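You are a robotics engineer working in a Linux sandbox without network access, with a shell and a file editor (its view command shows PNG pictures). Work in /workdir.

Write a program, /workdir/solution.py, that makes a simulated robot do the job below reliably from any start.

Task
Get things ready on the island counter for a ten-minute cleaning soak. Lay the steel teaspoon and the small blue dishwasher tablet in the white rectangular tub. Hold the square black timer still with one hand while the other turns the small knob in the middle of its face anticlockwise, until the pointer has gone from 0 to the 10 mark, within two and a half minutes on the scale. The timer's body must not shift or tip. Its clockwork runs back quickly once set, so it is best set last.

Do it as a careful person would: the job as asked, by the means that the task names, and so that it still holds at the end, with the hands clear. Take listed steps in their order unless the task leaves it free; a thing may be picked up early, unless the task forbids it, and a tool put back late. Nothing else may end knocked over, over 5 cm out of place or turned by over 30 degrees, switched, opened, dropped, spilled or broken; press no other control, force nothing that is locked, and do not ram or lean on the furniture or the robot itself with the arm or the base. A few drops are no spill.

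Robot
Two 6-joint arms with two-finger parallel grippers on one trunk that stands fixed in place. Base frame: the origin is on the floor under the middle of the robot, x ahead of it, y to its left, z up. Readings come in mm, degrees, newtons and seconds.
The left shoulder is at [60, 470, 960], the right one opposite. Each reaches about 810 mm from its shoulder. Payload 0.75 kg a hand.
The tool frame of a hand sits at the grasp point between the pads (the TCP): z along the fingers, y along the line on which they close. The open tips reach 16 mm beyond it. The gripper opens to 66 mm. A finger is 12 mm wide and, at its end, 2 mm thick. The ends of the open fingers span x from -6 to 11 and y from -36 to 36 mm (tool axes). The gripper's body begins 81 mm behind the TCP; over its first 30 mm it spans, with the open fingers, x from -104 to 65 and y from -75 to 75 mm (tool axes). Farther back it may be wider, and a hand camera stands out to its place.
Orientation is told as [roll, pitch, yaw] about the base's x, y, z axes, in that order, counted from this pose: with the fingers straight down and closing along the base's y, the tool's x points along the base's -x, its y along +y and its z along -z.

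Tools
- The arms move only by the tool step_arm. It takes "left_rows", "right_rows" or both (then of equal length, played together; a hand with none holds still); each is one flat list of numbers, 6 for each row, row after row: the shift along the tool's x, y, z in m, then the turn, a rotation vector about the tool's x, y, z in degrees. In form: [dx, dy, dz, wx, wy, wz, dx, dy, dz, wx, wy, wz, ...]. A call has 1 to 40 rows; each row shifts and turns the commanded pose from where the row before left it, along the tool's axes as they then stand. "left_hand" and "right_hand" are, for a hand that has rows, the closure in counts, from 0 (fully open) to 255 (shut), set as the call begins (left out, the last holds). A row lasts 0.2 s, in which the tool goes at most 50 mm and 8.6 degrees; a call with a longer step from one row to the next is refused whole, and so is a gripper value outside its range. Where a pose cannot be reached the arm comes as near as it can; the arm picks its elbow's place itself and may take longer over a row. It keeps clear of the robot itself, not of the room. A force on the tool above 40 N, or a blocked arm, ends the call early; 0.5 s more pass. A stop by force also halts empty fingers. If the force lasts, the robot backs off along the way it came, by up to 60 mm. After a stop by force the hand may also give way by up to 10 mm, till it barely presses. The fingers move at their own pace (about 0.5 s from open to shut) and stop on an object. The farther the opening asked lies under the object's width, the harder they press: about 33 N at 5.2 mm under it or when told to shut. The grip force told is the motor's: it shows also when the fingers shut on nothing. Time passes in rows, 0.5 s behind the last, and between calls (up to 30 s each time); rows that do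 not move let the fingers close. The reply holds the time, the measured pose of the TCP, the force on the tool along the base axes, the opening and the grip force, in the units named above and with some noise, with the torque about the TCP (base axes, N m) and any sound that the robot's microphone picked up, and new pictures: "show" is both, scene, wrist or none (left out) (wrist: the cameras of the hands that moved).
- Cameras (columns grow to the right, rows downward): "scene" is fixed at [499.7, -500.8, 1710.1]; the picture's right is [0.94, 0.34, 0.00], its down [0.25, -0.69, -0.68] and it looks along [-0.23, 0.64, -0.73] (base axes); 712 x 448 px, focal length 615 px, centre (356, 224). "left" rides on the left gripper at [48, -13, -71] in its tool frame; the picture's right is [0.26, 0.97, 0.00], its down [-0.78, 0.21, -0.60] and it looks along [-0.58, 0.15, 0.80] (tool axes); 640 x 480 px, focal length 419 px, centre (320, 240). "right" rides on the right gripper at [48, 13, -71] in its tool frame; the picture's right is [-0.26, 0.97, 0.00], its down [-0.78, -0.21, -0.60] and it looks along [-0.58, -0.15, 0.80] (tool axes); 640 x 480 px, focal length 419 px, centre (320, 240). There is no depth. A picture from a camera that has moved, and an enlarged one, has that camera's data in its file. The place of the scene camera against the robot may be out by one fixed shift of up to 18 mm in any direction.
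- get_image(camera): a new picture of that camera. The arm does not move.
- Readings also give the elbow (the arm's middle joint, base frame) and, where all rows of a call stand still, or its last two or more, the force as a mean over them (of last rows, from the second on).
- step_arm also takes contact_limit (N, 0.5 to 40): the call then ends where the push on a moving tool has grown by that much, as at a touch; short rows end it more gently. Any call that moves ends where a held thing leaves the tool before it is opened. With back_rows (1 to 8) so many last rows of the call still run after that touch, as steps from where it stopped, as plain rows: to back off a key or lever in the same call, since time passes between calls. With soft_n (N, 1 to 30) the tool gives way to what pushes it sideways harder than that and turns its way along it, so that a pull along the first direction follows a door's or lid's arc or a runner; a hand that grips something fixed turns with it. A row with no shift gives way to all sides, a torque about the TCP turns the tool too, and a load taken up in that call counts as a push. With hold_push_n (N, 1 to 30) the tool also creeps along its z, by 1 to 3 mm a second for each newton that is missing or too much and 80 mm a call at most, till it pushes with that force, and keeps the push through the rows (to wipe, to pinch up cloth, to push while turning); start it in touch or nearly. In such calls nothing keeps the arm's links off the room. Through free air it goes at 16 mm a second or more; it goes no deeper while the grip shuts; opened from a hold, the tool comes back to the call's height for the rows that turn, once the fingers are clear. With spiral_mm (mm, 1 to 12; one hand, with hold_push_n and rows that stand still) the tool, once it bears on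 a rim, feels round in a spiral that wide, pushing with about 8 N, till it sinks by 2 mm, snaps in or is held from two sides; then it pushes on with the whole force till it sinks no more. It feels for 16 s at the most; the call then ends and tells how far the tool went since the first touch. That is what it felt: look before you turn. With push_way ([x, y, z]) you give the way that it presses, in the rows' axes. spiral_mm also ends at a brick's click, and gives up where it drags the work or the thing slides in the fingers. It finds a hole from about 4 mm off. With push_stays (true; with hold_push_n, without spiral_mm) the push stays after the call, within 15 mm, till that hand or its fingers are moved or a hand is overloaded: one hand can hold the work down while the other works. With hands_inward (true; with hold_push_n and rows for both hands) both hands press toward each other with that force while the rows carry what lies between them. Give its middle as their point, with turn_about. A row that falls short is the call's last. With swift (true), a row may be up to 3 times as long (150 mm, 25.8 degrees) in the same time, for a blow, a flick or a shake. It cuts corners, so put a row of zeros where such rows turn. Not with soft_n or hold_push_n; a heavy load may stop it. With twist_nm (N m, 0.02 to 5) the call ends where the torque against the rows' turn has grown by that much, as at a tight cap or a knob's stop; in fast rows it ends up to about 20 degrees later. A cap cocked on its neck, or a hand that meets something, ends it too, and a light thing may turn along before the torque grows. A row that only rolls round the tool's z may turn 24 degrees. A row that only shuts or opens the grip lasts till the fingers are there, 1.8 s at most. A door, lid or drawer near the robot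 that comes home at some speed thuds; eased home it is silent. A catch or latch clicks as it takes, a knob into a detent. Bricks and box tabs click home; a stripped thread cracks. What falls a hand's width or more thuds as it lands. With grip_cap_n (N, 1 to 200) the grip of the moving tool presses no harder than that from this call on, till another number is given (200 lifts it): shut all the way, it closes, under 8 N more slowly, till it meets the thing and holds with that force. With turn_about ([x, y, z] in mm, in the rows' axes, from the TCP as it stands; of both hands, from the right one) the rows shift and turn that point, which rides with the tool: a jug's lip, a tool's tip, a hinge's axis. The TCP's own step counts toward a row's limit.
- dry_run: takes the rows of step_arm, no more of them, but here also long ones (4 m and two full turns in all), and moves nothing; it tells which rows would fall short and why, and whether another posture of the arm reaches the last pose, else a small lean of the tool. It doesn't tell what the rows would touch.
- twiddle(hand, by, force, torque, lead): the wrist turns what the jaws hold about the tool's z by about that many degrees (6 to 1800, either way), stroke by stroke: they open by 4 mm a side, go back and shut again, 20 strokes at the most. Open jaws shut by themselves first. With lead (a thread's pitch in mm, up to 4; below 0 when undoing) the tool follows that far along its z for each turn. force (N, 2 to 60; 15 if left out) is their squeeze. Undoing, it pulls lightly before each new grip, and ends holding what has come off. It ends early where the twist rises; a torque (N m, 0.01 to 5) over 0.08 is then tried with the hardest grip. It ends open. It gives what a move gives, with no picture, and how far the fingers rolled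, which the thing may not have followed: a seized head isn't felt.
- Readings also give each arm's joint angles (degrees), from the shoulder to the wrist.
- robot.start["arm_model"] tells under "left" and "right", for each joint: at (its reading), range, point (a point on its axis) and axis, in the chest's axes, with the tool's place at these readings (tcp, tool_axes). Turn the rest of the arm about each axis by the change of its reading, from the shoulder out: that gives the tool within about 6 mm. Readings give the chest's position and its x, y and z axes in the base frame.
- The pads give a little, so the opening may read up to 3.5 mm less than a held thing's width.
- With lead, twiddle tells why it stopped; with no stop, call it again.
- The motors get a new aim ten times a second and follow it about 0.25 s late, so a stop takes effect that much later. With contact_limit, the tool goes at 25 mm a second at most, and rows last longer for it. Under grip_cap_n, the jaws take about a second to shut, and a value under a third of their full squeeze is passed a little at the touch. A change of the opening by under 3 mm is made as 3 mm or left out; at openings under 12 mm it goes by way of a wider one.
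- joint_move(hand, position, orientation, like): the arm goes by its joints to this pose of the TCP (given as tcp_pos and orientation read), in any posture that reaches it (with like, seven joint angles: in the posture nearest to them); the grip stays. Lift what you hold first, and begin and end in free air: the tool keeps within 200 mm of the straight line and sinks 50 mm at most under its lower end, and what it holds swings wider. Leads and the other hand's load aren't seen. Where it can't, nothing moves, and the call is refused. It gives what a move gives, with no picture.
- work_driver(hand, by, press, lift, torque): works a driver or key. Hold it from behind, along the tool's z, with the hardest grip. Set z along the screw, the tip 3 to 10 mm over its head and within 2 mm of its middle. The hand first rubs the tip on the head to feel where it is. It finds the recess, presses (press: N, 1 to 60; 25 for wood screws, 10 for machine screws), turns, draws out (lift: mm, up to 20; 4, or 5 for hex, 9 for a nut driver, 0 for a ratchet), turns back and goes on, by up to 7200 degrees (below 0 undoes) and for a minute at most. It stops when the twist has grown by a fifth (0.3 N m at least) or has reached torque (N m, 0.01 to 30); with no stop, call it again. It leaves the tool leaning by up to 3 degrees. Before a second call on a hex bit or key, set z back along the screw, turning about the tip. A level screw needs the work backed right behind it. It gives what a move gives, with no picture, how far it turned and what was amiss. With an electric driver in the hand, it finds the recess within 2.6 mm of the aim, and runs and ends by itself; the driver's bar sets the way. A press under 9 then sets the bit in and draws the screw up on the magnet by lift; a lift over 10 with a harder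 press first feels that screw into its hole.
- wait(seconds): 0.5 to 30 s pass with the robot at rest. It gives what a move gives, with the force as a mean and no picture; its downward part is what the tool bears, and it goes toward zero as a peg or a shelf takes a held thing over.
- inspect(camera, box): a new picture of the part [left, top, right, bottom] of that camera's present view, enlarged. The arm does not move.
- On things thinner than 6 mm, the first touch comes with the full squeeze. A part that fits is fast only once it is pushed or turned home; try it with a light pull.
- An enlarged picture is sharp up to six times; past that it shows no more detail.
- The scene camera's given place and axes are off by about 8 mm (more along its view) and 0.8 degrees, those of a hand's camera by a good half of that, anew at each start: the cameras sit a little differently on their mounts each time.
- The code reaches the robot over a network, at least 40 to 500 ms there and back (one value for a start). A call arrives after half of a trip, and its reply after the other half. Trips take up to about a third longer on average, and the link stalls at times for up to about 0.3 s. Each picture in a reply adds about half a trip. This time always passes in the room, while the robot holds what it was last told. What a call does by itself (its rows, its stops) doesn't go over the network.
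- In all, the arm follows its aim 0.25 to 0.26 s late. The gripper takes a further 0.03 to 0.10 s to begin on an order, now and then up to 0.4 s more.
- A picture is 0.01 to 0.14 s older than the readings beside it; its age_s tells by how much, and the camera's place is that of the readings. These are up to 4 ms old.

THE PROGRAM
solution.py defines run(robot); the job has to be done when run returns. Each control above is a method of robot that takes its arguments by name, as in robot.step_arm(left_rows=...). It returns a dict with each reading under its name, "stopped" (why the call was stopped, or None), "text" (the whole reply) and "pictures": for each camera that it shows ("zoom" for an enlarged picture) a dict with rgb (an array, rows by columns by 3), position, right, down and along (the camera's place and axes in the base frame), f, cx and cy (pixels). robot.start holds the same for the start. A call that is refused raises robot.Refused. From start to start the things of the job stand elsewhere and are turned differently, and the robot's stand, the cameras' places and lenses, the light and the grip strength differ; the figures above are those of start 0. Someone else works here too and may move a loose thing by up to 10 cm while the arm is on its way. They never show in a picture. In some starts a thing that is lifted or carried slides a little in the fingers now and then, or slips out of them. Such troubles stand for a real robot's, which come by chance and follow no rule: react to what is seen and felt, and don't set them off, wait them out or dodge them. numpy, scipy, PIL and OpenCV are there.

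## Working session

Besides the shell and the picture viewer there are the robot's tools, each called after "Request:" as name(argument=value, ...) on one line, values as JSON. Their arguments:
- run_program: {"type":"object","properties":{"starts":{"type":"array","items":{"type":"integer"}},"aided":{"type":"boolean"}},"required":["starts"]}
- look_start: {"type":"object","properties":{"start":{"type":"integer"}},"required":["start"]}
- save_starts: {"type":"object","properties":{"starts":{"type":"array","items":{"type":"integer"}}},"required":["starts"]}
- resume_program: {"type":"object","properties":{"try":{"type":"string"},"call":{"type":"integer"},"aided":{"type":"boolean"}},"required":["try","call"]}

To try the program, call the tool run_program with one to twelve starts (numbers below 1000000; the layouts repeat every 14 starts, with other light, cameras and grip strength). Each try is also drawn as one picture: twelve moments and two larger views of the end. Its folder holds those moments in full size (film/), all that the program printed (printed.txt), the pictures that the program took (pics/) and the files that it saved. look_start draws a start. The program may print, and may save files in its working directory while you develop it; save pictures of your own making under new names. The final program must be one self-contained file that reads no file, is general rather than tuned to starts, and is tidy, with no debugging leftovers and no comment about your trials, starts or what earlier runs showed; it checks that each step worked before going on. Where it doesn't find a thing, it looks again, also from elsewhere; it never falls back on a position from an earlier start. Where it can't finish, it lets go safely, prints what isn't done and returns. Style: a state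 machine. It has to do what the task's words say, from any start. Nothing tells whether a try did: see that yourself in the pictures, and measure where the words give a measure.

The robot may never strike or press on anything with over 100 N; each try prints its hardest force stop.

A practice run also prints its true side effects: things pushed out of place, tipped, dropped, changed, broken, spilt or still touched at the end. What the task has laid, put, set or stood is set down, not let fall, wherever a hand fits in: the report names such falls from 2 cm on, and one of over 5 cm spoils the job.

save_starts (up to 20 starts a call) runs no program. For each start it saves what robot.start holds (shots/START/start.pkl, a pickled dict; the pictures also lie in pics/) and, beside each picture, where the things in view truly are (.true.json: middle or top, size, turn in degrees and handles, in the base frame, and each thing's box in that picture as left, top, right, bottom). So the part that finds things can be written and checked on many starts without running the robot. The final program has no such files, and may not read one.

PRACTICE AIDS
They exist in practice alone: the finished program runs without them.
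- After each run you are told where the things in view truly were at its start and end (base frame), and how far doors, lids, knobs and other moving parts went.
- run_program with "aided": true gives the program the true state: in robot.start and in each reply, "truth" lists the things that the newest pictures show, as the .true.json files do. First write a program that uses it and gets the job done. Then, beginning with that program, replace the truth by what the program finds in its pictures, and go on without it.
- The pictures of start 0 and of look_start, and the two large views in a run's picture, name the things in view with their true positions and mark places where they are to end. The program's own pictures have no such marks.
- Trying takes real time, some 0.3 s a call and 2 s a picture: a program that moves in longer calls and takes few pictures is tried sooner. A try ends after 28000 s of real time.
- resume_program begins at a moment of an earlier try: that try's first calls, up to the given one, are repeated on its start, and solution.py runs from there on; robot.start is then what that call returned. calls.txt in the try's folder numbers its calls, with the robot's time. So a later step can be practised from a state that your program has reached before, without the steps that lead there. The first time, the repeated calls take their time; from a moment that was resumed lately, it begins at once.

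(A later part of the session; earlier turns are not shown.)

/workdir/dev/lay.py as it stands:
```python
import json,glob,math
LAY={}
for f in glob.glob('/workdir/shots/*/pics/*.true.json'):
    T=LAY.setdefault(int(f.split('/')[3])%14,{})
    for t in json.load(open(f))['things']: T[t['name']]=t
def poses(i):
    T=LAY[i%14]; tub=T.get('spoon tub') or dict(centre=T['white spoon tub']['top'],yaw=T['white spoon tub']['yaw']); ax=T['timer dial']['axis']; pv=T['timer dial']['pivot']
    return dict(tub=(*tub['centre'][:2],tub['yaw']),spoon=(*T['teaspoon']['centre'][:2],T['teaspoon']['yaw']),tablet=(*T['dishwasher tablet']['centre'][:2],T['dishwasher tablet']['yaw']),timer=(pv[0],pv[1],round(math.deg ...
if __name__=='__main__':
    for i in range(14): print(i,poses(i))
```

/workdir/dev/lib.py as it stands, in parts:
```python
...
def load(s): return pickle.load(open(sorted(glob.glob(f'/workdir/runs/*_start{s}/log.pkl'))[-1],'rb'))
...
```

```bash
cd /workdir; cat src/p5_plan.py; cat dev/lib.py dev/t2.py dev/t4.py
```

```text
# ------------------------------------------------------------------------------------ planning

JOINT_LOW = np.array([-100, -50, 24, -168, 10, -168])
JOINT_HIGH = np.array([110, 66, 150, 168, 120, 168])
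INFEASIBLE = 100.0
FAR = 40.0  # gaps wider than this are all the same to a plan


def box_cloud(low, high, pitch, radius):
    axes = [np.linspace(a, b, 1 + int(np.ceil((b - a) / pitch))) for a, b in zip(low, high)]
    grid = np.stack(np.meshgrid(*axes), -1).reshape(-1, 3)
    grid = grid[((grid == low) | (grid == high)).any(1)]
    return np.column_stack([grid, np.full(len(grid), radius)])


def hand_cloud(hand, opening):
    """The gripper, its camera and the wrist as balls (x, y, z, radius) in the tool's frame."""
    fingers = []
    for z in np.linspace(FINGER_TIP, -70, 11):
        back = np.interp(-z, [-FINGER_TIP, 52, 58, 76], [-3, -28, -20, -19])
        front = np.interp(-z, [-FINGER_TIP, 38, 50, 58, 76], [7, 18, 27, 22, 19])
        inner = opening / 2 + np.interp(-z, [-FINGER_TIP, 56], [0, 7])
        outer = opening / 2 + np.interp(-z, [-FINGER_TIP, 35, 50], [2, 25, 28])
        fingers += [[x, side * y, z, np.interp(-z, [0, 60], [0, 2])] for side in (-1, 1)
                    for x, y in ((back, inner), (front, inner), (back, outer), ((back + front) / 2, outer), (front, outer))]
    y = -14 * SIDE[hand]
    return np.vstack([fingers, box_cloud([-15, -70, -96], [12, 70, -78], 18, 7),
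                      box_cloud([30, y - 8, -92], [61, y + 8, -76], 16, 6),
                      box_cloud([-98, -16, -130], [-30, 16, -102], 23, 12),
                      [[0, 0, z, 44] for z in (-135, -165, -200)]])


def link_balls(hand, joints, tool):
    """The upper arm and the forearm as balls."""
    elbow, wrist = elbow_place(hand, joints), tool[..., :3, 3] - HAND * tool[..., :3, 2]
    centres = [SHOULDER[hand] + (elbow - SHOULDER[hand]) * part for part in (0.6, 0.75, 0.9, 1)]
    centres += [elbow + (wrist - elbow) * part for part in np.arange(1, 8) / 8]
    centres = np.stack(centres, -2)
    return np.concatenate([centres, np.full(centres.shape[:-1] + (1,), 45.0)], -1)


def moved_cloud(pose, cloud):
    centres = carry(pose, cloud[:, :3])
    return np.concatenate([centres, np.broadcast_to(cloud[:, 3:], centres.shape[:-1] + (1,))], -1)


def arm_cloud(hand, joints, tool, cloud):
    return np.concatenate([moved_cloud(tool, cloud), link_balls(hand, joints, tool)], -2)


def box_gap(points, half, corner=0.0):
    """Distance to a box about the origin; below zero inside."""
    beyond = np.abs(points) - half + corner
    return length(np.maximum(beyond, 0)) + np.minimum(beyond.max(-1), 0) - corner


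def prism_gap(across, along):
    return np.hypot(np.maximum(across, 0), np.maximum(along, 0)) + np.minimum(np.maximum(across, along), 0)


def timer_gap(points):
    x, y, z = carry(undo(DIAL), points).T
    body = prism_gap(box_gap(np.column_stack([x, y]), 98, TIMER_CORNER), np.abs(points[:, 0]) - DIAL[0, 3])
    knob = prism_gap(np.hypot(x, y) - KNOB_RADIUS, np.abs(z) - KNOB_FRONT)
    return np.minimum(np.minimum(body, knob), box_gap(points - [-25, 0, 0], [15, 80, 12]))


def tub_gap(points):
    wall = np.abs(box_gap(points[:, :2], TUB[:2] / 2, TUB_CORNER) + TUB_WALL / 2) - TUB_WALL / 2
    return prism_gap(wall, points[:, 2] - TUB[2])


def spoon_gap(points):
    return np.minimum(box_gap(points, [69, 6, 11]), box_gap(points - [46, 0, 0], [23, 15, 11], 6))


def tablet_gap(points):
    return box_gap(points, TABLET * [0.5, 0.5, 1])


GAPS = {"timer": (timer_gap, 110, 196), "tub": (tub_gap, 116, 68),  # with radius and height
        "spoon": (spoon_gap, 70, 16), "tablet": (tablet_gap, 23, 20)}
BODIES = {"spoon": np.array([[x, side * w, z - 1, 1] for x, w, z in SPOON for side in (-1, 1)] + [[45, 0, 1, 1]]),
          "tablet": box_cloud(TABLET * [-0.5, -0.5, 0], TABLET * [0.5, 0.5, 1], 18, 0),
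          "tub": box_cloud([-93, -63, 2], [93, 63, 65], 22, 2)}


def shortfall(value, wanted):
    return np.maximum(wanted - value, 0)


def gap_cost(gap, wanted=10.0, least=2.0):
    return shortfall(gap, wanted) ** 2 / wanted + (gap < least) * INFEASIBLE


def posture_cost(joints):
    """The cost of sequences of postures (..., k, 6): stretched, singular or beyond a limit."""
    beyond = (shortfall(joints, JOINT_LOW) + shortfall(JOINT_HIGH, joints)).sum(-1)
    block = np.maximum(np.cos(np.radians(joints[..., 5] - 180)), 0) ** 0.25  # camera block towards the forearm
    beyond += shortfall(JOINT_HIGH[4] - 28 * block, joints[..., 4])
    cost = (shortfall(joints[..., 2], 50) ** 2 / 50 + shortfall(joints[..., 4], 30) ** 2 / 50
            + (shortfall(140, np.abs(joints[..., [3, 5]])) ** 2).sum(-1) / 400 + (joints[..., 3] / 120) ** 2
            + (beyond > 0) * INFEASIBLE + beyond)
    return cost.max(-1) + INFEASIBLE * (np.abs(np.diff(joints, axis=-2)) > 70).any((-1, -2))


def evolve(cheap_cost, dear_cost, low, high, rng, size=100, rounds=70):
    """Differential evolution; the dear part of the cost is reckoned only where it can matter."""
    low, high = np.asarray(low, float), np.asarray(high, float)
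    pool = rng.uniform(low, high, (40 * size, len(low)))
    costs = cheap_cost(pool)
    chosen = np.argsort(costs)[:6 * size]
    pool, costs = pool[chosen], costs[chosen] + dear_cost(pool[chosen])
    chosen = np.argsort(costs)[:size]
    pool, costs = pool[chosen], costs[chosen]
    for _ in range(rounds):
        leaders = pool[rng.choice(np.argsort(costs)[:size // 5], size)]
        pull, stir = rng.uniform(0, 1, (2, size, 1))
        trials = pool + (pull > 0.5) * (leaders - pool) + stir ** 2 * (rng.permutation(pool) - rng.permutation(pool))
        trials = np.clip(np.where(rng.random(pool.shape) < 0.85, trials, pool), low, high)
        trial_costs = cheap_cost(trials)
        hopeful = trial_costs < costs
        if hopeful.any():
            trial_costs[hopeful] += dear_cost(trials[hopeful])
        better = trial_costs < costs
        pool[better], costs[better] = trials[better], trial_costs[better]
    return pool[costs.argmin()], costs.min()


# A leg is a short motion near a thing: tool poses, the fingers' opening, and the things that the
# hand need not keep clear of meanwhile.
Leg = namedtuple("Leg", "poses opening ignored")
Plan = namedtuple("Plan", "cost hand legs choice")


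class Planner:
    """Plans one arm's motions among the things and some balls that stand for the other arm."""

    def __init__(self, belief, hand, balls=None):
        self.belief, self.hand, self.balls = belief, hand, balls
        self.tree = None if balls is None else cKDTree(balls[:, :3])
        self.rng = np.random.default_rng(0)

    def thing_gaps(self, cloud, ignored=()):
        """The least gap between clouds of balls (..., n, 4) and the things."""
        balls = cloud.reshape(-1, 4)
        gaps, lows = np.full(len(balls), FAR), balls[:, 2] - balls[:, 3] - COUNTER
        for name in set(self.belief.rest) - set(ignored):
            gap, radius, height = GAPS[name]
            pose = self.belief.pose(name)
            near = np.flatnonzero(lows < height + FAR)
            near = near[length(balls[near, :2] - pose[:2, 3]) < radius + FAR + balls[near, 3]]
            gaps[near] = np.minimum(gaps[near], gap(carry(undo(pose), balls[near, :3])) - balls[near, 3])
        return gaps.reshape(cloud.shape[:-1]).min(-1)

    def gaps(self, joints, tool, cloud, ignored=()):
        """The arm's least gaps: to the things and the counter, and to the other arm."""
        balls = arm_cloud(self.hand, joints, tool, cloud)
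        heights = balls[..., 2] - balls[..., 3] - COUNTER
        heights[..., :len(cloud)] += np.interp(cloud[:, 2], [-30, 5], [0, 12])  # the tips may touch down
        room = np.minimum(heights, balls[..., 0] - balls[..., 3] + 100).min(-1)
        apart = np.full(room.shape, FAR)
        if self.tree is not None:
            some = np.concatenate([balls[..., :-14:3, :], balls[..., -14:, :]], -2)
            distance, nearest = self.tree.query(some[..., :3], distance_upper_bound=FAR + 90)
            apart = np.minimum(apart, (distance - some[..., 3] - np.r_[self.balls[:, 3], 0][nearest]).min(-1))
        return np.minimum(room, self.thing_gaps(balls, ignored)), apart

    def best(self, motion, low, high, **effort):
        """The best of a family of motions; motion(choices) gives their legs and what speaks against them."""
        def cheap_cost(choices):
            legs, cost = motion(*choices.T)
            return cost + sum(posture_cost(self.belief.joints(self.hand, leg.poses)) for leg in legs)

        def dear_cost(choices):
            cost = 0
            for leg in motion(*choices.T)[0]:
                room, apart = self.gaps(self.belief.joints(self.hand, leg.poses), leg.poses,
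                                        hand_cloud(self.hand, leg.opening), leg.ignored)
                cost = cost + gap_cost(room.min(-1)) + gap_cost(apart.min(-1), 35, 15) / 3
            return cost

        choice, cost = evolve(cheap_cost, dear_cost, low, high, self.rng, **effort)
        return Plan(cost, self.hand, [leg._replace(poses=leg.poses[0]) for leg in motion(*choice[:, None])[0]], choice)

    def towards_shoulder(self, points):
        return unit((SHOULDER[self.hand] - points) * [1, 1, 0])

    # ---- the spoon and the tablet

    @staticmethod
    def grasp(name, along, quarter, pitch, roll):
        """The tool's pose in a small thing's frame, and the point by which it holds it."""
        if name == "spoon":
            point, tips, yaw = shift(along, 0, np.interp(along, SPOON[:, 0], SPOON[:, 2]) - 1), 0.5, quarter // 2 * 180
        else:
            point, tips, yaw = shift(0 * along, 0, 10), 2.0, quarter // 1 * 90
        depth = (point[:, 2, 3] - tips - 5 * np.abs(np.sin(np.radians(pitch)))) / np.cos(np.radians(pitch))
        tool = point @ spin("z", yaw) @ spin("x", roll) @ spin("y", pitch) @ POINTING_DOWN
        return tool @ shift(-2, 0, depth - FINGER_TIP), point

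    def lowering(self, pose, point, lean, tilt, height):
        """Poses from above down to `pose`; higher up they lean towards the shoulder about `point`."""
        way, parts = self.towards_shoulder(point), np.array([1, 0.7, 0.35, 0])[:, None, None]
        turns = turn_matrix((np.cross(Z, way) * tilt[:, None] * parts).reshape(-1, 3)).reshape(4, -1, 3, 3)
        raised = frame(turns, point + (Z + way * lean[:, None]) * height * parts) @ frame(origin=-point)
        return np.swapaxes(raised @ pose, 0, 1)

    def transfer(self, name, site, with_pick=True):
        """Pick a small thing up and set it down; site(a, b) gives the floor's point and a cost."""
        start = self.belief.pose(name)
        most_roll, openings = (12, (30, 16)) if name == "spoon" else (5, (52, 42))

        def motion(along, quarter, pitch, roll, pick_lean, pick_tilt, a, b, yaw, tip_x, tip_y, fall, lean, tilt):
            tool, point = self.grasp(name, along, quarter, pitch, roll)
            floor, cost = site(a, b)
            laid = spin("z", yaw) @ point @ spin("x", tip_x) @ spin("y", tip_y) @ undo(point)
            lowest = (carry(laid, BODIES[name][:, :3])[..., 2] - BODIES[name][:, 3]).min(-1)
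            lowest = np.minimum(lowest, carry(laid @ tool, hand_cloud(self.hand, openings[1])[:10, :3])[..., 2].min(-1))
            laid = frame(origin=floor + Z * (fall - lowest)[:, None]) @ laid
            pick = self.lowering(start, (start @ point)[:, :3, 3], pick_lean, pick_tilt, 70)
            put = self.lowering(laid, (laid @ point)[:, :3, 3], lean, tilt, 85)
            for poses, wanted in ((pick[:, :2], 6), (put, 10))[not with_pick:]:
                cost = cost + gap_cost(self.thing_gaps(moved_cloud(poses, BODIES[name]), [name]).min(-1), wanted)
            drop = fall - lowest
            cost = (cost + (pitch / 35) ** 2 + (roll / most_roll) ** 2 + (along / 10) ** 2 + (drop / 5) ** 2
                    + (tip_x ** 2 + tip_y ** 2) / 15 ** 2 + (pick_tilt ** 2 + tilt ** 2) / 30 ** 2
                    + (pick_lean ** 2 + lean ** 2) / 2 + (name == "tablet") * (quarter // 1 % 2) * 1.5)
            legs = [Leg(pick @ tool[:, None], openings[0], [name]), Leg(put @ tool[:, None], openings[1], [name])]
            return legs[not with_pick:], cost

        return self.best(motion, [-18, 0, -55, -most_roll, -0.8, -15, -1, -1, -180, -25, -25, 0, 0, 0],
                         [12, 3.99, 55, most_roll, 1.2, 25, 1, 1, 180, 25, 25, 40, 1, 25], rounds=120)

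    def in_tub(self, a, b):
        return carry(self.belief.pose("tub"), np.column_stack([70 * a, 42 * b, TUB_WALL + 0 * a])), 0

    # ---- the timer

    def hold(self):
        """Pinch the timer's rim from both faces."""
        dial = self.belief.pose("timer") @ DIAL

        def motion(around, skew, flip):
            turn = np.radians(around)
            radius = 86 / (np.cos(turn) ** 10 + np.sin(turn) ** 10) ** 0.1
            grip = (dial @ spin("z", around) @ shift(0, radius, -DIAL[0, 3]) @ spin("z", skew) @ spin("x", 90)
                    @ spin("z", flip // 1 * 180))
            poses = grip[:, None] @ shift(-2, 0, 10 - FINGER_TIP - np.array([70, 35, 0]))
            return [Leg(poses, FULL_OPENING, [])], (skew / 30) ** 2 + np.cos(turn) + 1

        return self.best(motion, [-125, -55, 0], [125, 55, 1.99], size=50, rounds=25)

    def turn(self, sweep):
        """Pinch the knob across its axis and swing the hand about that axis."""
        dial = self.belief.pose("timer") @ DIAL

        def motion(around, slant):
            grip = spin("z", around) @ shift(z=14.5) @ spin("y", slant) @ POINTING_DOWN @ shift(-2, 0, 8 - FINGER_TIP)
            back = unit(Z - 1.5 * grip[:, :3, 2]) * 60
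            away = [frame(origin=back * part) @ grip for part in (1, 0.5)]
            swing = [spin("z", sweep * part) @ grip for part in np.linspace(0, 1, 5)]
            poses = dial @ np.stack(away + swing + [spin("z", sweep) @ pose for pose in away[::-1]], 1)
            sight = unit((away[0] @ camera_mount(self.hand))[:, :3, 3])[:, 2]
            return [Leg(poses, 46, [])], (slant / 40) ** 2 + 20 * shortfall(sight, 0.45)

        return self.best(motion, [-200, -78], [200, 78], size=50, rounds=25)

    def swept(self, plan):
        """The balls that this arm passes through in a plan."""
        return np.vstack([arm_cloud(self.hand, self.belief.joints(self.hand, leg.poses), leg.poses,
                                    hand_cloud(self.hand, leg.opening)).reshape(-1, 4) for leg in plan.legs])
import glob,pickle,sys,time
def source(parts='p*'): return ''.join(open(f).read() for f in sorted(glob.glob(f'/workdir/src/{parts}.py')))
exec(compile(source(),'all.py','exec'))
open('/workdir/dev/all.py','w').write(source())
np.set_printoptions(precision=1, suppress=True, linewidth=200)
from lay import poses as _poses
def truth(s):
    t=_poses(s); x,y,a=t['timer']; t['timer']=(x-23*np.cos(np.radians(a)),y-23*np.sin(np.radians(a)),a); return {k:np.array(v,float) for k,v in t.items()}
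def load(s): return pickle.load(open(sorted(glob.glob(f'/workdir/runs/*_start{s}/log.pkl'))[-1],'rb'))
def qread(r,h): return np.delete(np.array(r[h+'_joint angles'],float),2)
def survey(s):
    return [View(t[5:],r['pictures'][t[5:]],qread(r,t[5:]),66.) for t,_,r in pickle.load(open(sorted(glob.glob(f'/workdir/runs/*_start{s}/log.pkl'))[0],'rb')) if t.startswith('view_') and r['pictures']]
def draw(im,dbg,k=1):
    px,n,m,f,noise=dbg[:5]
    for p,mm,ff,nn in zip(px,m,f,noise):
        cv2.circle(im,(int(p[0]*k*16),int(p[1]*k*16)),20,(0,255,0) if ff and abs(mm)<1.2*nn else (0,0,255),-1,cv2.LINE_AA,4)
def bgr(v): return np.ascontiguousarray(v.rgb[:,:,::-1].astype(np.uint8))
def sheet(ims,cols=4,w=480,name='p'):
    ims=[cv2.resize(i,(w,w*3//4),interpolation=cv2.INTER_AREA) for i in ims]
    while len(ims)%cols: ims.append(ims[0]*0)
    cv2.imwrite(f'/workdir/my/{name}.png',np.vstack([np.hstack(ims[k:k+cols]) for k in range(0,len(ims),cols)]))
from lib import *
from multiprocessing import Pool
cv2.setNumThreads(1)
def one(s):
    out=[];t=time.time(); LOG.clear()
    V=survey(s); E=Eyes(); tr=truth(s); ims=[bgr(v) for v in V]
    for h in SIDE: f=E.calibrate_mount([v for v in V if v.hand==h])
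    V=[V[k] for k in [3,7,1,2,5,6,0,4]]
    out.append(E.discover(V,'tub'))
    for v in V: E.belief.move_on(v); f=E.follow(v,'tub',50)
    for name in ('timer','tablet','spoon'):
        ok=E.locate(V,name)
        e=E.belief.place(name)-tr[name]; e[2]=wrap(e[2],SYMMETRY[name]); out.append(f'\n  {name} {ok} {e}')
        L=sorted([l for l in LOG if l[0]==name],key=lambda l:-sum(l[2])); out.append(np.round(L[0][2]).astype(int)); out.append([round(sum(l[2])) for l in L[1:]])
    pickle.dump((E,None),open(f'/tmp/E{s}.pkl','wb'))
    return f'{s} {time.time()-t:.0f}s '+' '.join(map(str,out))
with Pool(2) as p:
    for o in p.imap(one,[int(a) for a in sys.argv[1:]] or range(140,154)): print(o)
from lib import *
from multiprocessing import Pool
def belief(i):
    b=Belief()
    for n,p in truth(i).items(): b.assume(n,p)
    return b
def desc(P,p):
    o=f'{p.hand[0]} {p.cost:.1f} {p.choice}'
    for leg in p.legs:
        q=P.belief.joints(p.hand,leg.poses); room,apart=P.gaps(q,leg.poses,hand_cloud(p.hand,leg.opening),leg.ignored)
        o+=f' |el {q[:,2].min():.0f} q5 {q[:,4].min():.0f}-{q[:,4].max():.0f} gap {room.min():.1f} {apart.min():.0f}'
    return o
def timer(i):
    b=belief(i); b.rest.pop('spoon'); b.rest.pop('tablet'); out=[]; t=time.time()
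    for h in SIDE:
        for sweep in (68,34):
            P=Planner(b,h); k=P.turn(sweep); Q=Planner(b,OTHER[h],P.swept(k)); g=Q.hold()
            if k.cost+g.cost<200: out.append(f'  {sweep} turn {desc(P,k)}   hold {desc(Q,g)}')
            if k.cost<10: break
    return f'{i} {time.time()-t:.1f}s\n'+'\n'.join(out)
def small(i):
    b=belief(i); out=[]; t=time.time()
    for n in ('spoon','tablet'):
        P=Planner(b,'left'); p=P.transfer(n,P.in_tub); out.append(f'  {n} {desc(P,p)}')
        if p.cost>20: p=P.transfer(n,P.in_tub,False); out.append(f'    put only {desc(P,p)}')
        b.rest.pop(n)
    return f'{i} {time.time()-t:.1f}s\n'+'\n'.join(out)
if __name__=='__main__':
  with Pool(2) as p:
    for o in p.imap(globals()[sys.argv[1]],[int(a) for a in sys.argv[2:]] or range(14)): print(o)
```

```bash
cd /workdir/dev; export OMP_NUM_THREADS=1 OPENBLAS_NUM_THREADS=1; time python t2.py; cat base.py; cat lay.py
```

```text
140 11s True 
  timer True [-4.5 -3.8 -0.3] [32 52 -2  7  4 11  0 27] [54] 
  tablet True [-4.2 -3.4 -0. ] [ 0 13 16  0 17  0 17  0] [63] 
  spoon True [-3.9 -3.2  0.1] [ 9  9  0  0 12  0 15  0] [-13]
141 11s True 
  timer True [-0.7 -0.3  0.4] [10 16 46  0 21 -2  8  4] [-1] 
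  tablet True [-2.5  0.1  0.4] [17 17 17  0  9  0 16  0] [76] 
  spoon True [-2.3  0.4 -0.3] [ 9  0 17  0 -1 -1 14  0] [-14]
142 12s True 
  timer True [-0.3 -0.1  0.2] [23 49 15 14 49 34  0 28] [33] 
  tablet True [-1.2 -0.4  0.2] [10  0 17 -1 17  0 17 10] [69] 
  spoon True [-0.9  0.  -0.4] [19 19 -1  0 -1  0 17  0] [-14]
143 11s True 
  timer True [-0.4 -2.1 -0.1] [22 53  5 28 25 20  6 41] [83] 
  tablet True [ 0.6 -1.7 -0.1] [17 17 17  8 16  0  0 17] [] 
  spoon True [ 0.3 -0.8  0.5] [16  0 16 12 16  0 12  0] [-20]
144 12s True 
  timer True [-9.6  2.5  0.3] [22 -2 17  9 39 -4  6 15] [-4] 
  tablet True [-10.6   2.2  -0.1] [17 17  0  0 -1  8 17  0] [57] 
  spoon True [-9.9  2.6  0.4] [13 11 -1  0  0  0 11  0] [-18, -33, -40]
145 11s True 
  timer True [ 0.6 -0.4 -0.2] [49 49 42 33 32 54 20 21] [89] 
  tablet True [ 1.2 -0.3  0. ] [16 17 17 17 16 17 17 17] [132] 
  spoon True [ 1.5 -0.1 -0.3] [18 17 16 15 16  9 14 17] [-33]
146 11s True 
  timer True [-3.8  3.5 -0. ] [42 21 50 47  6  2 -1  0] [65] 
  tablet True [-4.3  1.8 -0.3] [15 17 16 15  0  0  0 17] [] 
  spoon True [-4.5  2.1 -0.1] [13  5 10  0 16  5  0 13] [-13]
147 10s True 
  timer True [5.2 0.4 0.5] [28 51 49 41 -2 16  0  3] [65] 
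  tablet True [ 4.6 -1.   0.3] [ 0  9 16  0 16  0 17 16] [] 
  spoon True [ 4.6 -0.6  0. ] [19 10 15  0 13  0 -2  6] [57, -22]
148 11s True 
  timer True [ -6.5 -10.1  -0.7] [20  0 21 14 25 10 -1 25] [-13] 
  tablet True [-2.5 -7.8 -0.4] [17 17  0  0 17  0 17  0] [] 
  spoon True [-4.6 -7.4 -0.7] [-2 -2 20  0 15 -1 18  6] [-11, -16, -18, -19]
149 13s True 
  timer True [ 1.7 10.5  0.6] [40 50 -4 49 32 54 -2 -1] [79] 
  tablet True [1.3 9.3 0.3] [17 17 16 16 17 17 16 14] [130] 
  spoon True [-0.  10.   0.2] [16 16 15  0 16  0 16  3] [-16]
150 11s True 
  timer True [ 2.7 -5.5 -0.3] [53 48 42 45  9 29  8  8] [105] 
  tablet True [ 2.5 -5.3 -0.7] [17 17 16  0  0  0  0 17] [] 
  spoon True [ 4.6 -4.4 -0.6] [11  9  7  0 17  0 17  0] [-14]
151 11s True 
  timer True [ 4.1  0.1 -0.1] [ 5 49 -1  6 29 29  0 11] [10] 
  tablet True [ 1.9 -1.4  0.7] [17  0  9  0  0  0 17  0] [] 
  spoon True [ 1.  -0.3 -0.7] [17  8  0  0  0  5 14  0] [-13]
152 10s True 
  timer True [1.4 5.  0.7] [15 44 21 25 22 48  0 19] [69] 
  tablet True [1.1 4.  0.7] [17 16 17  0 17  0  0 17] [83] 
  spoon True [0.  4.2 0.2] [12  8 13  9 11 -2 14  7] [-18]
153 10s True 
  timer True [-1.2  0.7 -0.1] [50  0 50 35  5 -1 10  7] [41] 
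  tablet True [-1.1 -0.1 -0.4] [17  0 16 16 17  0 17  8] [91] 
  spoon True [-1.   0.2 -0.8] [16  0 16  0 10 -1  0 13] [54, -13]
import time, pickle, math
import numpy as np, cv2
from scipy.spatial.transform import Rotation as Rot
np.set_printoptions(precision=1, suppress=True, linewidth=200)
R0 = np.diag([-1.0, 1.0, -1.0])
SIDE = {'left': 1.0, 'right': -1.0}
L1, L2, L3, BEND = 305.85, 300.0, 199.8, 11.227
LO = np.array([-175, -104, 2, -175, -105, -175.]); HI = np.array([175, 70, 178, 175, 126, 175.])
def rx(a): a=math.radians(a); c,s=math.cos(a),math.sin(a); return np.array([[1,0,0],[0,c,-s],[0,s,c]])
def ry(a): a=math.radians(a); c,s=math.cos(a),math.sin(a); return np.array([[c,0,s],[0,1,0],[-s,0,c]])
def rz(a): a=math.radians(a); c,s=math.cos(a),math.sin(a); return np.array([[c,-s,0],[s,c,0],[0,0,1]])
def from_rpy(o): return rz(o[2])@ry(o[1])@rx(o[0])@R0
def to_rpy(R): return Rot.from_matrix(R@R0.T).as_euler('xyz', degrees=True)
def rotvec(R): return Rot.from_matrix(R).as_rotvec(degrees=True)
def expm(w): return Rot.from_rotvec(w, degrees=True).as_matrix()
def shoulder(h): return np.array([60.0, 470.0*SIDE[h], 960.0])
def fk(h, q, full=False):
    s = SIDE[h]
    A = rz(-s*q[0])
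    e = shoulder(h) + A@ry(q[1]+BEND)@np.array([0,0,L1])
    B = A@ry(q[1]+q[2])
    w = e + B[:,2]*L2
    R = B@rz(-s*q[3])@ry(q[4])@rz(-s*q[5])
    p = w + R[:,2]*L3
    return (p,R,e,w) if full else (p,R)
def ik(h, p, R):
    s = SIDE[h]
    w = np.asarray(p,float) - R[:,2]*L3 - shoulder(h)
    d = np.linalg.norm(w); r = math.hypot(w[0], w[1])
    c = (d*d-L1*L1-L2*L2)/(2*L1*L2)
    if abs(c) > 1: return []
    el = math.acos(c)
    up = math.atan2(r, w[2]) - math.atan2(L2*math.sin(el), L1+L2*math.cos(el))
    q0 = -s*math.degrees(math.atan2(w[1], w[0])); q1 = math.degrees(up)-BEND; q2 = math.degrees(el)+BEND
    M = (rz(-s*q0)@ry(q1+q2)).T@R
    out=[]
    for sg in (1,-1):
        b = sg*math.degrees(math.acos(max(-1,min(1,M[2,2]))))
        a = math.degrees(math.atan2(sg*M[1,2], sg*M[0,2])); g = math.degrees(math.atan2(sg*M[2,1], -sg*M[2,0]))
        q = np.array([q0,q1,q2,-s*a,b,-s*g])
        if np.all(q>=LO) and np.all(q<=HI): out.append(q)
    return out
def joints(r,h): return np.delete(np.array(r[h+'_joint angles'],float),2)
def pose(r,h): return np.array(r[h+'_tcp_pos'],float), from_rpy(r[h+'_orientation'])
def tool(zdir, xhint):
    z=np.array(zdir,float); z/=np.linalg.norm(z); x=np.array(xhint,float); x-=z*(x@z); x/=np.linalg.norm(x)
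    return np.column_stack([x,np.cross(z,x),z])

class Dev:
    def __init__(s, robot):
        s.r=robot; s.last=robot.start; s.log=[]
        s.cmd={h:pose(s.last,h) for h in SIDE}
        s.q={h:joints(s.last,h) for h in SIDE}
        s.rec('start',robot.start)
    def rec(s,tag,r):
        s.log.append((tag,{h:(s.cmd[h][0].copy(),s.cmd[h][1].copy()) for h in SIDE},r))
        if 'left_tcp_pos' in r: s.last=r
    def save(s):
        pickle.dump(s.log,open('log.pkl','wb'))
    def rows(s,h,poses):
        out=[]; p,R=s.cmd[h]
        for p2,R2 in poses:
            out+=list(R.T@(p2-p)/1000)+list(rotvec(R.T@R2)); p,R=p2,R2
        s.cmd[h]=(p,R)
        return [float(v) for v in out]
    def play(s,paths,tag='',**kw):
        n=max(len(v) for v in paths.values())
        paths={h:v+[v[-1]]*(n-len(v)) for h,v in paths.items()}
        for i in range(0,n,40):
            k=dict(kw)
            if i+40<n: k.pop('show',None)
            r=s.r.step_arm(**{h+'_rows':s.rows(h,v[i:i+40]) for h,v in paths.items()},**k)
            s.rec(tag,r)
            if r['stopped']: print('STOPPED',tag,r['stopped']); break
        for h in paths: s.report(h,tag)
        return r
    quiet=True
    def report(s,h,tag):
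        if s.quiet: return
        p,R=pose(s.last,h); q=joints(s.last,h)
        qc=ik(h,*s.cmd[h]); qc=min(qc,key=lambda v:np.abs(v-q).max()) if qc else q*np.nan
        print(f"{s.last['time_s']:6.1f} {tag:10s} {h[0]} p",p,'err',p-s.cmd[h][0],rotvec(R@s.cmd[h][1].T),'q',q,'dq',q-qc,'F',s.last[h+'_ft_force'],'op',s.last[h+'_opening'])
    def line(s,h,p,R=None,step=30,turn=7):
        p0,Ra=s.cmd[h]; R=Ra if R is None else R; p=np.array(p,float)
        w=rotvec(Ra.T@R); n=max(1,int(math.ceil(max(np.linalg.norm(p-p0)/step,np.linalg.norm(w)/turn))))
        return [(p0+(p-p0)*k/n,Ra@expm(w*k/n)) for k in range(1,n+1)]
    def jline(s,h,q,step=35,turn=8):
        q=np.array(q,float); qa=joints(s.last,h); c=ik(h,*s.cmd[h])
        if c: qa=min(c,key=lambda v:np.abs(v-qa).max())
        for n in range(1,200):
            ps=[s.cmd[h]]+[fk(h,qa+(q-qa)*k/n) for k in range(1,n+1)]
            if np.abs(q-qa).max()/n<10 and all(np.linalg.norm(a[0]-b[0])<step and np.linalg.norm(rotvec(a[1].T@b[1]))<turn for a,b in zip(ps,ps[1:])): return ps[1:]
    def img(s,cam,tag=''):
        r=s.r.get_image(camera=cam); s.rec(tag,r); return r['pictures'][cam]
    def zoom(s,cam,box,tag=''):
        r=s.r.inspect(camera=cam,box=[int(v) for v in box]); s.rec(tag,r); return r['pictures']['zoom']
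def project(c,P):
    d=np.asarray(P,float)-c['position']
    z=d@c['along']
    return np.stack([c['cx']+c['f']*(d@c['right'])/z,c['cy']+c['f']*(d@c['down'])/z],-1)
MOUNT={h:(np.array([48,-13*s,-71.]),) for h,s in SIDE.items()}
def mount(r,h):
    p,R=pose(r,h); c=r['pictures'][h]
    return R.T@(c['position']-p), R.T@np.column_stack([c['right'],c['down'],c['along']])
def campose(m,p,R,f=418.8):
    C=R@m[1]; return dict(position=p+R@m[0],right=C[:,0],down=C[:,1],along=C[:,2],f=f,cx=320.,cy=240.)
def boxpts(lo,hi,n=3):
    g=np.stack(np.meshgrid(*[np.linspace(a,b,n) for a,b in zip(lo,hi)]),-1).reshape(-1,3); return g
HANDPTS=np.vstack([boxpts([-6,-36,10],[11,36,16],2),boxpts([-27,-58,-75],[27,58,-45],2),boxpts([-20,-75,-106],[20,75,-76],2),boxpts([-106,-22,-132],[-50,22,-86],2),boxpts([42,-25,-90],[68,25,-64],2),boxpts([-35,-35,-230],[35,35,-106],2)])
import json,glob,math
LAY={}
for f in glob.glob('/workdir/shots/*/pics/*.true.json'):
    T=LAY.setdefault(int(f.split('/')[3])%14,{})
    for t in json.load(open(f))['things']: T[t['name']]=t
def poses(i):
    T=LAY[i%14]; tub=T.get('spoon tub') or dict(centre=T['white spoon tub']['top'],yaw=T['white spoon tub']['yaw']); ax=T['timer dial']['axis']; pv=T['timer dial']['pivot']
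    return dict(tub=(*tub['centre'][:2],tub['yaw']),spoon=(*T['teaspoon']['centre'][:2],T['teaspoon']['yaw']),tablet=(*T['dishwasher tablet']['centre'][:2],T['dishwasher tablet']['yaw']),timer=(pv[0],pv[1],round(math.degrees(math.atan2(ax[1],ax[0])),1)))
if __name__=='__main__':
    for i in range(14): print(i,poses(i))
real	1m19.176s
user	2m16.800s
sys	0m11.710s
```

```bash
cd /workdir/dev; export OMP_NUM_THREADS=1 OPENBLAS_NUM_THREADS=1; time python t4.py small; python - <<'E'
import pickle
d=pickle.load(open('/workdir/shots/0/start.pkl','rb'))
print(d.keys())
import json
print(json.dumps(d['arm_model'])[:3000])
E
```

```text
0 6.1s
  spoon l 0.1 [  0.2   2.3  -5.5  -0.5   0.1  -0.   -0.1   0.3 180.    0.5   0.8   0.    0.1   5.9] |el 74 q5 80-92 gap 12.4 40 |el 50 q5 85-90 gap 10.0 40
  tablet l 0.2 [ -0.    0.6 -15.3  -0.2  -0.    0.1  -0.3  -0.  -75.9   0.    0.1   0.    0.    0.4] |el 56 q5 76-88 gap 9.9 40 |el 50 q5 73-89 gap 10.0 40
1 11.7s
  spoon l 51.6 [-17.9   1.5 -36.3  -8.5   0.4   4.7  -0.   -0.  -35.9  -9.2  -8.2  18.5   0.    9.9] |el 86 q5 56-58 gap 10.0 40 |el 31 q5 50-55 gap 2.0 40
    put only l 77.3 [ -7.2   3.9  24.8  -1.   -0.    4.8   0.3  -0.1 -42.4  -0.8 -18.7  16.7   0.   15. ] |el 28 q5 41-58 gap 2.1 40
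  tablet l 34.0 [  1.    0.7 -35.7  -2.1  -0.1  -0.7   0.2   0.1  -7.8 -13.5  -7.6  15.6   0.4   2.6] |el 82 q5 49-61 gap 13.0 40 |el 30 q5 52-54 gap 2.0 40
    put only l 113.2 [  0.5   0.7 -43.   -0.6  -0.2   1.    0.8   0.2  -2.4  -4.6  -3.2   0.    0.2   5.1] |el 48 q5 48-49 gap -0.6 40
2 5.4s
  spoon l 1.2 [  0.1   0.1 -13.8   3.9  -0.    0.6   0.6   0.1 -82.4   5.4   0.9   0.    0.    9.6] |el 83 q5 65-77 gap 11.4 40 |el 49 q5 76-78 gap 9.9 40
  tablet l 0.4 [ -0.    0.9 -17.   -0.2  -0.   -0.4   0.4   0.2   7.8  -1.6  -1.    0.    0.2   5.6] |el 62 q5 72-86 gap 13.9 40 |el 50 q5 76-79 gap 9.8 40
3 14.6s
  spoon l 24.1 [ -8.5   1.7 -36.1  -3.3   0.1   6.2  -0.2   0.   -8.6  -9.8  -6.6   5.5   0.   11.6] |el 74 q5 74-76 gap 11.5 40 |el 32 q5 45-55 gap 2.0 40
    put only l 26.8 [-10.6   0.2 -26.7   0.2   0.    3.2  -0.2  -0.2 -10.5 -17.9 -14.4   1.3   0.   15.5] |el 34 q5 35-53 gap 2.5 40
  tablet l 114.2 [ -0.5   0.1 -52.8   1.7   0.    0.7  -0.8   0.5 -57.1  -5.3   2.1   0.    0.    0.1] |el 49 q5 46-54 gap 7.4 40 |el 50 q5 36-49 gap -0.3 40
    put only l 31.8 [ -0.7   0.5 -41.7  -1.8  -0.2  -4.5  -0.5  -0.4 -15.6 -13.7  -1.5  16.5   0.1   6. ] |el 32 q5 52-53 gap 2.0 40
4 8.5s
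  spoon l 4.2 [-15.3   0.  -25.9  -0.    0.    0.3   0.2  -0.2 -22.3  -0.2  -1.    1.2   0.    8.9] |el 98 q5 56-67 gap 12.5 40 |el 50 q5 62-63 gap 7.7 40
  tablet l 1.6 [ 0.   2.3 27.7 -0.1 -0.  -0.3  0.2 -0.2 -6.2  0.7 -2.8  0.   0.2  6. ] |el 104 q5 48-61 gap 14.0 40 |el 50 q5 62-63 gap 8.5 40
5 16.6s
  spoon l 78.6 [  5.6   0.5 -23.5 -12.    0.4   1.1  -0.9  -0.9 -11.9  11.6 -15.5  16.3   0.1   8.4] |el 30 q5 90-94 gap 9.2 40 |el 34 q5 59-60 gap 2.0 40
    put only l 42.9 [ -2.9   2.6  36.8  -9.9  -0.3  -9.4  -0.7   0.6 -15.3  -9.1 -14.6   3.6   0.   25. ] |el 32 q5 11-44 gap 2.2 40
  tablet l 264.4 [ -0.1   2.7 -52.8  -5.    0.1   3.2  -0.5  -0.3 164.9  -0.1  -0.8   0.    0.1   3.1] |el 10 q5 74-76 gap 3.7 40 |el 50 q5 30-37 gap 0.1 40
    put only l 50.1 [  -1.     1.1  -37.6    2.     0.1   -2.4   -0.6   -0.4 -105.     5.8   -2.    28.     0.2    6.8] |el 34 q5 53-54 gap 2.0 40
6 8.4s
  spoon l 9.8 [ -1.    4.   33.8  -3.4   0.1   4.   -0.2   0.2 -65.3   0.7  -4.2   0.3   0.1   6.2] |el 60 q5 58-62 gap 11.5 40 |el 39 q5 60-61 gap 3.3 40
  tablet l 12.0 [  0.1   0.2 -52.8  -3.1   0.1   3.7  -0.3   0.1  -4.4  -6.4  16.9   1.2   0.4   0.9] |el 46 q5 39-41 gap 9.8 40 |el 42 q5 59-67 gap 3.7 40
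7 8.8s
  spoon l 3.3 [ -0.2   0.1 -33.  -12.    0.2   3.9   0.2  -0.3 -35.4   6.7   4.1   0.    0.2   4.9] |el 45 q5 68-70 gap 9.1 40 |el 50 q5 60-64 gap 9.3 40
  tablet l 13.9 [  0.    2.2 -28.9  -5.    0.2   4.6  -0.5  -0.1 174.5   0.1  -4.1   0.    0.2   3.3] |el 26 q5 98-100 gap 11.6 40 |el 50 q5 67-75 gap 9.5 40
8 8.3s
  spoon l 9.1 [-11.6   1.1 -34.6  -4.1  -0.   -1.9  -0.2  -0.2  -3.3  -7.8   2.2   5.5   0.    9. ] |el 79 q5 37-53 gap 11.3 40 |el 41 q5 58-60 gap 5.3 40
  tablet l 17.2 [ -0.5   4.  -27.9   0.8  -0.1   0.6  -0.1   0.5  24.2   0.2 -19.4   6.4   0.    8.8] |el 97 q5 42-54 gap 13.6 40 |el 38 q5 59-62 gap 3.0 40
9 8.3s
  spoon l 1.4 [  0.9   0.3   4.3  -3.4   0.2   5.1  -0.2   0.   98.2 -12.    3.    0.    0.    9.6] |el 49 q5 98-100 gap 11.5 40 |el 47 q5 74-76 gap 9.3 40
  tablet l 6.7 [   0.1    2.7  -44.6   -5.     0.2    3.2   -0.4    0.  -173.1   -0.   -16.4    0.     0.     0.1] |el 41 q5 78-81 gap 11.6 40 |el 51 q5 56-72 gap 9.2 40
10 8.5s
  spoon l 13.0 [ 12.    2.8 -30.9  -6.1  -0.   -1.7   0.3   0.5 180.   10.    0.8   7.2   0.    9.1] |el 98 q5 41-55 gap 10.7 40 |el 42 q5 57-60 gap 3.3 40
  tablet l 17.9 [  -0.8    1.7  -44.6   -2.1    0.1    5.     0.5    0.7 -101.1  -10.6  -14.     5.     0.3    3.9] |el 48 q5 42-42 gap 13.0 40 |el 39 q5 58-62 gap 2.7 40
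11 10.4s
  spoon l 4.4 [-15.3   0.1 -27.8  -1.7   0.    1.3   0.2  -0.1   1.1  -1.6   0.5   2.6   0.    9. ] |el 100 q5 41-52 gap 12.0 40 |el 49 q5 63-65 gap 7.6 40
  tablet l 3.0 [ -0.2   1.9 -24.6  -0.9  -0.    0.5   0.4   0.2 -83.5   1.8  -7.1   0.    0.4   0.9] |el 64 q5 56-68 gap 13.6 40 |el 47 q5 65-73 gap 8.8 40
12 6.7s
  spoon l 1.0 [   2.6    0.2   15.8    1.9    0.2    4.     0.2   -0.2 -175.9    6.9    2.9    0.     0.     9.5] |el 50 q5 89-94 gap 9.8 40 |el 48 q5 70-72 gap 9.8 40
  tablet l 1.9 [ -0.    1.  -35.1  -1.3   0.1   4.4   0.4   0.   -8.3  -0.    9.    0.    0.1   2.7] |el 48 q5 60-62 gap 13.4 40 |el 50 q5 63-73 gap 9.4 40
13 7.9s
  spoon l 6.2 [  0.7   1.3 -34.4 -12.    0.2   4.6   0.2   0.4 -84.1  17.5   4.1   0.    0.2   6.1] |el 46 q5 74-76 gap 9.2 40 |el 42 q5 71-73 gap 7.3 40
  tablet l 0.8 [ -0.2   1.  -23.6  -1.9   0.2   4.7  -0.4  -0.1 -16.1  -0.6   0.6   0.    0.2   2.6] |el 48 q5 85-87 gap 13.1 40 |el 50 q5 66-75 gap 9.8 40
dict_keys(['stopped', 'text', 'time_s', 'left_tcp_pos', 'left_orientation', 'left_ft_force', 'left_moment', 'left_opening', 'left_grip_force', 'left_joint angles', 'left_elbow', 'right_tcp_pos', 'right_orientation', 'right_ft_force', 'right_moment', 'right_opening', 'right_grip_force', 'right_joint angles', 'right_elbow', 'chest position', 'chest axes', 'pictures', 'arm_model'])
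{"left": {"at": [60.11, 23.67, 0.0, 34.59, 0.0, 122.48, 60.07], "range": [[-175.0, 175.0], [-104.0, 70.0], [0.0, 0.0], [2.0, 178.0], [-175.0, 175.0], [-105.0, 126.0], [-175.0, 175.0]], "point": [[60.0, 470.0, -48.1], [60.0, 470.0, 0.0], [60.0, 470.0, 0.0], [147.2, 318.3, 250.8], [232.0, 170.8, 356.1], [274.4, 97.1, 408.7], [273.7, 98.3, 303.9]], "axis": [[0.0, 0.0, -1.0], [0.867, 0.4984, 0.0], [0.0, 0.0, 0.0], [0.867, 0.4984, 0.0], [-0.4238, 0.7373, -0.5261], [0.867, 0.4984, 0.0], [0.0065, -0.0113, 0.9999]], "slides": [false, false, false, false, false, false, false], "tcp": [273.1, 99.3, 208.9], "tool_axes": [[-1.0, -0.0001, 0.0057], [-0.0001, 0.9999, 0.0113], [-0.0057, 0.0113, -0.9999]]}, "right": {"at": [59.95, 20.24, 0.0, 40.08, 0.02, 120.35, 59.82], "range": [[-175.0, 175.0], [-104.0, 70.0], [0.0, 0.0], [2.0, 178.0], [-175.0, 175.0], [-105.0, 126.0], [-175.0, 175.0]], "point": [[60.0, -470.0, -48.0], [60.0, -470.0, 0.0], [60.0, -470.0, 0.0], [139.9, -331.8, 260.9], [227.0, -181.4, 359.9], [270.5, -106.2, 409.4], [269.8, -107.2, 304.7]], "axis": [[0.0, 0.0, 1.0], [-0.8656, 0.5007, 0.0], [0.0, 0.0, 0.0], [-0.8656, 0.5007, 0.0], [0.435, 0.752, 0.4952], [-0.8657, 0.5006, 0.0002], [-0.006, -0.0099, -0.9999]], "slides": [false, false, false, false, false, false, false], "tcp": [269.3, -108.2, 209.7], "tool_axes": [[-1.0, -0.0016, 0.0052], [-0.0017, 1.0, -0.0099], [-0.0052, -0.0099, -0.9999]]}}
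real	1m8.786s
user	1m58.236s
sys	0m0.924s
```

View /workdir/start0/pics/000_scene.png

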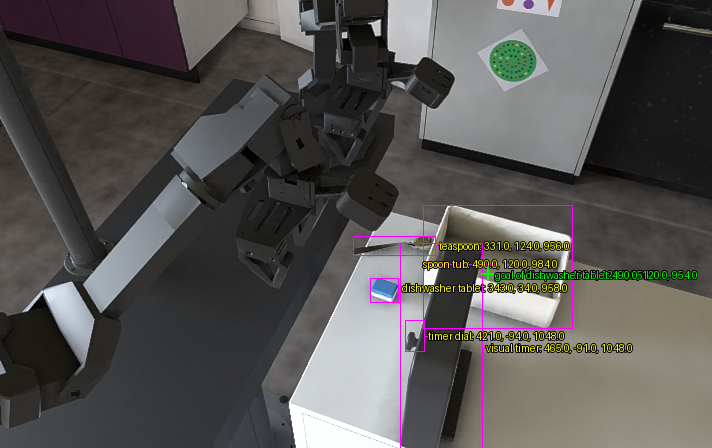

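```bash
cd /workdir/dev; cat play.py e8.py e7.py; ls ../runs; cat ../runs/009_start140/calls.txt | cut -c1-200 | head -30; python - <<'E'
import pickle
L=pickle.load(open('/workdir/runs/009_start140/log.pkl','rb'))
for t,c,r in L[:4]: print(t, r['text'][:1500]); print('--')
E
```

```text
from base import *
from cal import grav
from scipy.optimize import least_squares
np.set_printoptions(precision=2)
for s in (141,143,146):
  O=pickle.load(open(f'../runs/011_start{s}/steps.pkl','rb'))
  for h in SIDE:
    for b in range(3):
        S=O[46*b:46*b+46]; C=np.array([o[0] for o in S]); M=np.array([o[2][h] for o in S])
        f=lambda x:(np.clip(M[:-1],C[1:]+x[:6]-np.abs(x[6:]),C[1:]+x[:6]+np.abs(x[6:]))-M[1:])
        x=least_squares(lambda x:f(x).ravel(),np.r_[(M-C).mean(0),(M-C).std(0)]).x; r=f(x)
        e=np.array([fk(h,m+d)[0]-fk(h,m)[0] for m,d in zip(M[1:],r)])
        F=np.array([np.linalg.norm(o[4][h]) for o in S])
        print(s,h[0],b,'c',x[:6],'half',np.abs(x[6:]),'rms',r.std(0),'tcp',e.std(0),'Fmax',F.max().round(),grav(h,C.mean(0))[1:5] if s==141 and h=='left' else '')
def run(robot):
    d=Dev(robot); rng=np.random.default_rng(1); out=[]
    try:
        d.play({h:d.line(h,d.cmd[h][0]+[0,SIDE[h]*50,50],ry(-10)@d.cmd[h][1]) for h in SIDE},'up')
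        d.play({h:d.jline(h,[10,-5,45,0,100,0]) for h in SIDE},'up')
        for q0 in ([10,-5,45,0,100,0],[0,28,50,-20,50,30],[0,15,80,70,50,-100],[0,46,33,-75,40,60]):
            q=np.array(q0,float)
            for h in SIDE:
                p,R=fk(h,q)
                r=robot.joint_move(hand=h,position=[float(v) for v in p],orientation=[float(v) for v in to_rpy(R)],like=[float(v) for v in np.insert(q,2,0)]); d.rec('jm',r); d.cmd[h]=(p,R)
                print(h,p,joints(r,h)-q,r['stopped'],r['time_s'])
            out.append((q.copy(),0,{h:joints(r,h) for h in SIDE},r['time_s'],{h:r[h+'_ft_force'] for h in SIDE}))
            for k in range(45):
                step=rng.choice([.3,1,3])*rng.normal(size=6)*(k%5!=4)-.15*(q-q0)*(k%5!=4); n=int(rng.choice([2,6]))
                n=max(n,int(np.abs(step).max()/2)+1)
                paths={h:[fk(h,q+step*j/n) for j in range(1,n+1)] for h in SIDE}; q=q+step
                r=d.play({h:v+[v[-1]]*int(k%2*3) for h,v in paths.items()},'step')
                out.append((q.copy(),n,{h:joints(r,h) for h in SIDE},r['time_s'],{h:r[h+'_ft_force'] for h in SIDE}))
                if r['stopped']: print(r['text']); break
    finally:
        d.save(); pickle.dump(out,open('steps.pkl','wb'))
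SURVEY=[[40,-15,65,-34,113,-93],[21,-15,82,59,51,127],[46,10,41,12,57,135],[55,-9,52,-7,73,147]]
PARK=[-10,0,35,0,110,0]
def run(robot):
    d=Dev(robot)
    try:
        d.play({h:d.line(h,d.cmd[h][0]+[0,SIDE[h]*50,50],ry(-10)@d.cmd[h][1]) for h in SIDE},'up')
        d.play({h:d.jline(h,[10,-5,45,0,100,0]) for h in SIDE},'up')
        for h in SIDE:
            for q in SURVEY:
                d.play({h:d.jline(h,q)+[fk(h,q)]*3},'view_'+h,show='wrist')
            d.play({h:d.jline(h,[10,-5,45,0,100,0])},'park')
    finally:
        d.save()
002_start4
003_start11
004_start13
004_start2
004_start5
004_start7
005_start19
005_start33
005_start5
006_start0
006_start4
007_start5
009_start140
009_start141
009_start142
009_start143
009_start144
009_start145
009_start146
010_start147
010_start148
010_start149
010_start150
010_start151
010_start152
010_start153
011_start141
011_start143
011_start146
1 1.3 s step_arm
2 4.0 s step_arm
3 8.4 s step_arm
4 17.3 s step_arm
5 18.3 s step_arm
6 20.9 s step_arm
7 23.4 s step_arm
8 27.7 s step_arm
9 32.0 s step_arm
10 41.0 s step_arm
11 41.9 s step_arm
12 44.6 s step_arm
13 47.0 s step_arm
14 51.4 s step_arm
start time_s: 0.0
left_tcp_pos: [273.3, 98.7, 1169.0]
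left_orientation: [0.7, 0.3, 0.0]
left_ft_force: [0.5, -0.6, 0.4]
left_moment: [0.03, -0.01, 0.05]
left_opening: 65.9
left_grip_force: 0.1
left_joint angles: [60.1, 24.0, 0.0, 34.0, 0.0, 122.7, 60.1]
left_elbow: [148.0, 316.7, 1209.9]
right_tcp_pos: [256.1, -137.1, 1170.3]
right_orientation: [-0.5, 0.2, 0.1]
right_ft_force: [0.0, 1.1, 1.3]
right_moment: [-0.04, 0.0, -0.03]
right_opening: 65.9
right_grip_force: 0.0
right_joint angles: [59.5, 11.2, 0.0, 53.7, 0.0, 115.7, 59.4]
right_elbow: [119.0, -368.9, 1243.1]
chest position: [0.0, -0.1, 959.9]
chest axes: [[1.0, 0.0, 0.0], [0.0, 1.0, 0.0], [0.0, 0.0, 1.0]]
--
up time_s: 1.3
left_tcp_pos: [276.1, 144.5, 1212.0]
left_orientation: [1.3, -8.9, 0.2]
left_ft_force: [11.8, -20.0, 20.8]
left_moment: [0.14, 0.22, 0.01]
left_opening: 65.9
left_grip_force: 0.0
left_joint angles: [60.7, 14.8, 0.0, 39.6, -9.9, 121.9, 55.4]
left_elbow: [126.1, 353.1, 1235.1]
right_tcp_pos: [258.8, -183.1, 1214.3]
right_orientation: [-1.0, -9.2, -0.2]
right_ft_force: [9.9, 15.9, 16.9]
right_moment: [-0.06, 0.19, 0.02]
right_opening: 65.9
right_grip_force: 0.1
right_joint angles: [60.1, 3.7, 0.0, 55.0, -9.5, 117.4, 55.7]
right_elbow: [99.1, -402.1, 1256.2]
left joints allow a turn about the tool's z of: [230.0, -120.0]
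right joints allow a turn about the tool's z of: [120.0, -230.0]
chest position: [0.0, -0.1, 959.9]
chest axes: [[1.0, 0.0, 0.0], [0.0, 1.0, 0.0], [0.0, 0.0, 1.0]]
--
up time_s: 4.0
left_tcp_pos: [413.4, 412.5, 1333.9]
left_orientation: [-1.3, -38.6, -8.9]
left_ft_force: [11.7, -3.3, 18.3]
left_moment: [0.13, 0.47, 0.08]
left_opening: 65.9
left_grip_force: 0.1
left_joint angles: [8.3, -4.2, 0.0, 45.1, 1.8, 100.6, -0.2]
left_elbow: [97.3, 465.0, 1264.0]
right_tcp_pos: [414.8, -411.7, 1330.1]
right_orientation: [1.2, -38.0, 9.2]
right_ft_force: [0.2, 1.9, -7.4]
right_moment: [-0.11, 0.34, -0.09]
right_opening: 65.9
right_grip_force: 0.1
right_joint angles: [8.4, -4.2, 0.0, 45.9, 1.7, 100.4, -0.4]
right_elbow: [97.0, -464.9, 1264.0]
left joints allow a turn about the tool's z of: [170.0, -170.0]
right joints allow a turn about the tool's z of: [170.0, -170.0]
chest position: [0.0, -0.1, 959.9]
chest axes: [[1.0, 0.0, 0.0], [0.0, 1.0, 0.0], [0.0, 0.0, 1.0]]
--
view_left time_s: 8.4
left_tcp_pos: [319.3, 389.5, 1289.6]
left_orientation: [21.0, 25.9, -109.7]
left_ft_force: [9.9, -5.4, 14.2]
left_mean force: [10.25, -6.24, 15.2]
left_moment: [-0.18, -0.36, -0.23]
left_opening: 65.9
left_grip_force: 0.2
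left_joint angles: [39.0, -14.8, 0.0, 65.0, -33.0, 112.4, -93.2]
left_elbow: [45.2, 482.1, 1265.1]
right_tcp_pos: [414.4, -412.1, 1332.0]
right_orientation: [1.2, -38.3, 9.2]
right_ft_force: [1.7, 1.1, -2.0]
right_mean force: [2.06, 1.97, -3.05]
right_moment: [-0.1, 0.23, -0.09]
right_opening: 65.9
right_grip_force: 0.0
right_joint angles: [8.3, -4.3, 0.0, 45.7, 1.8, 100.4, -0.4]
right_elbow: [97.0, -464.9, 1264.0]
left joints allow a turn about the tool's z of: [80.0, -260.0]
chest position: [0.0, -0.1, 959.9]
chest axes: [[1.0, 0.0, 0.0], [0.0, 1.0, 0.0], [0.0, 0.0, 1.0]]
--
```

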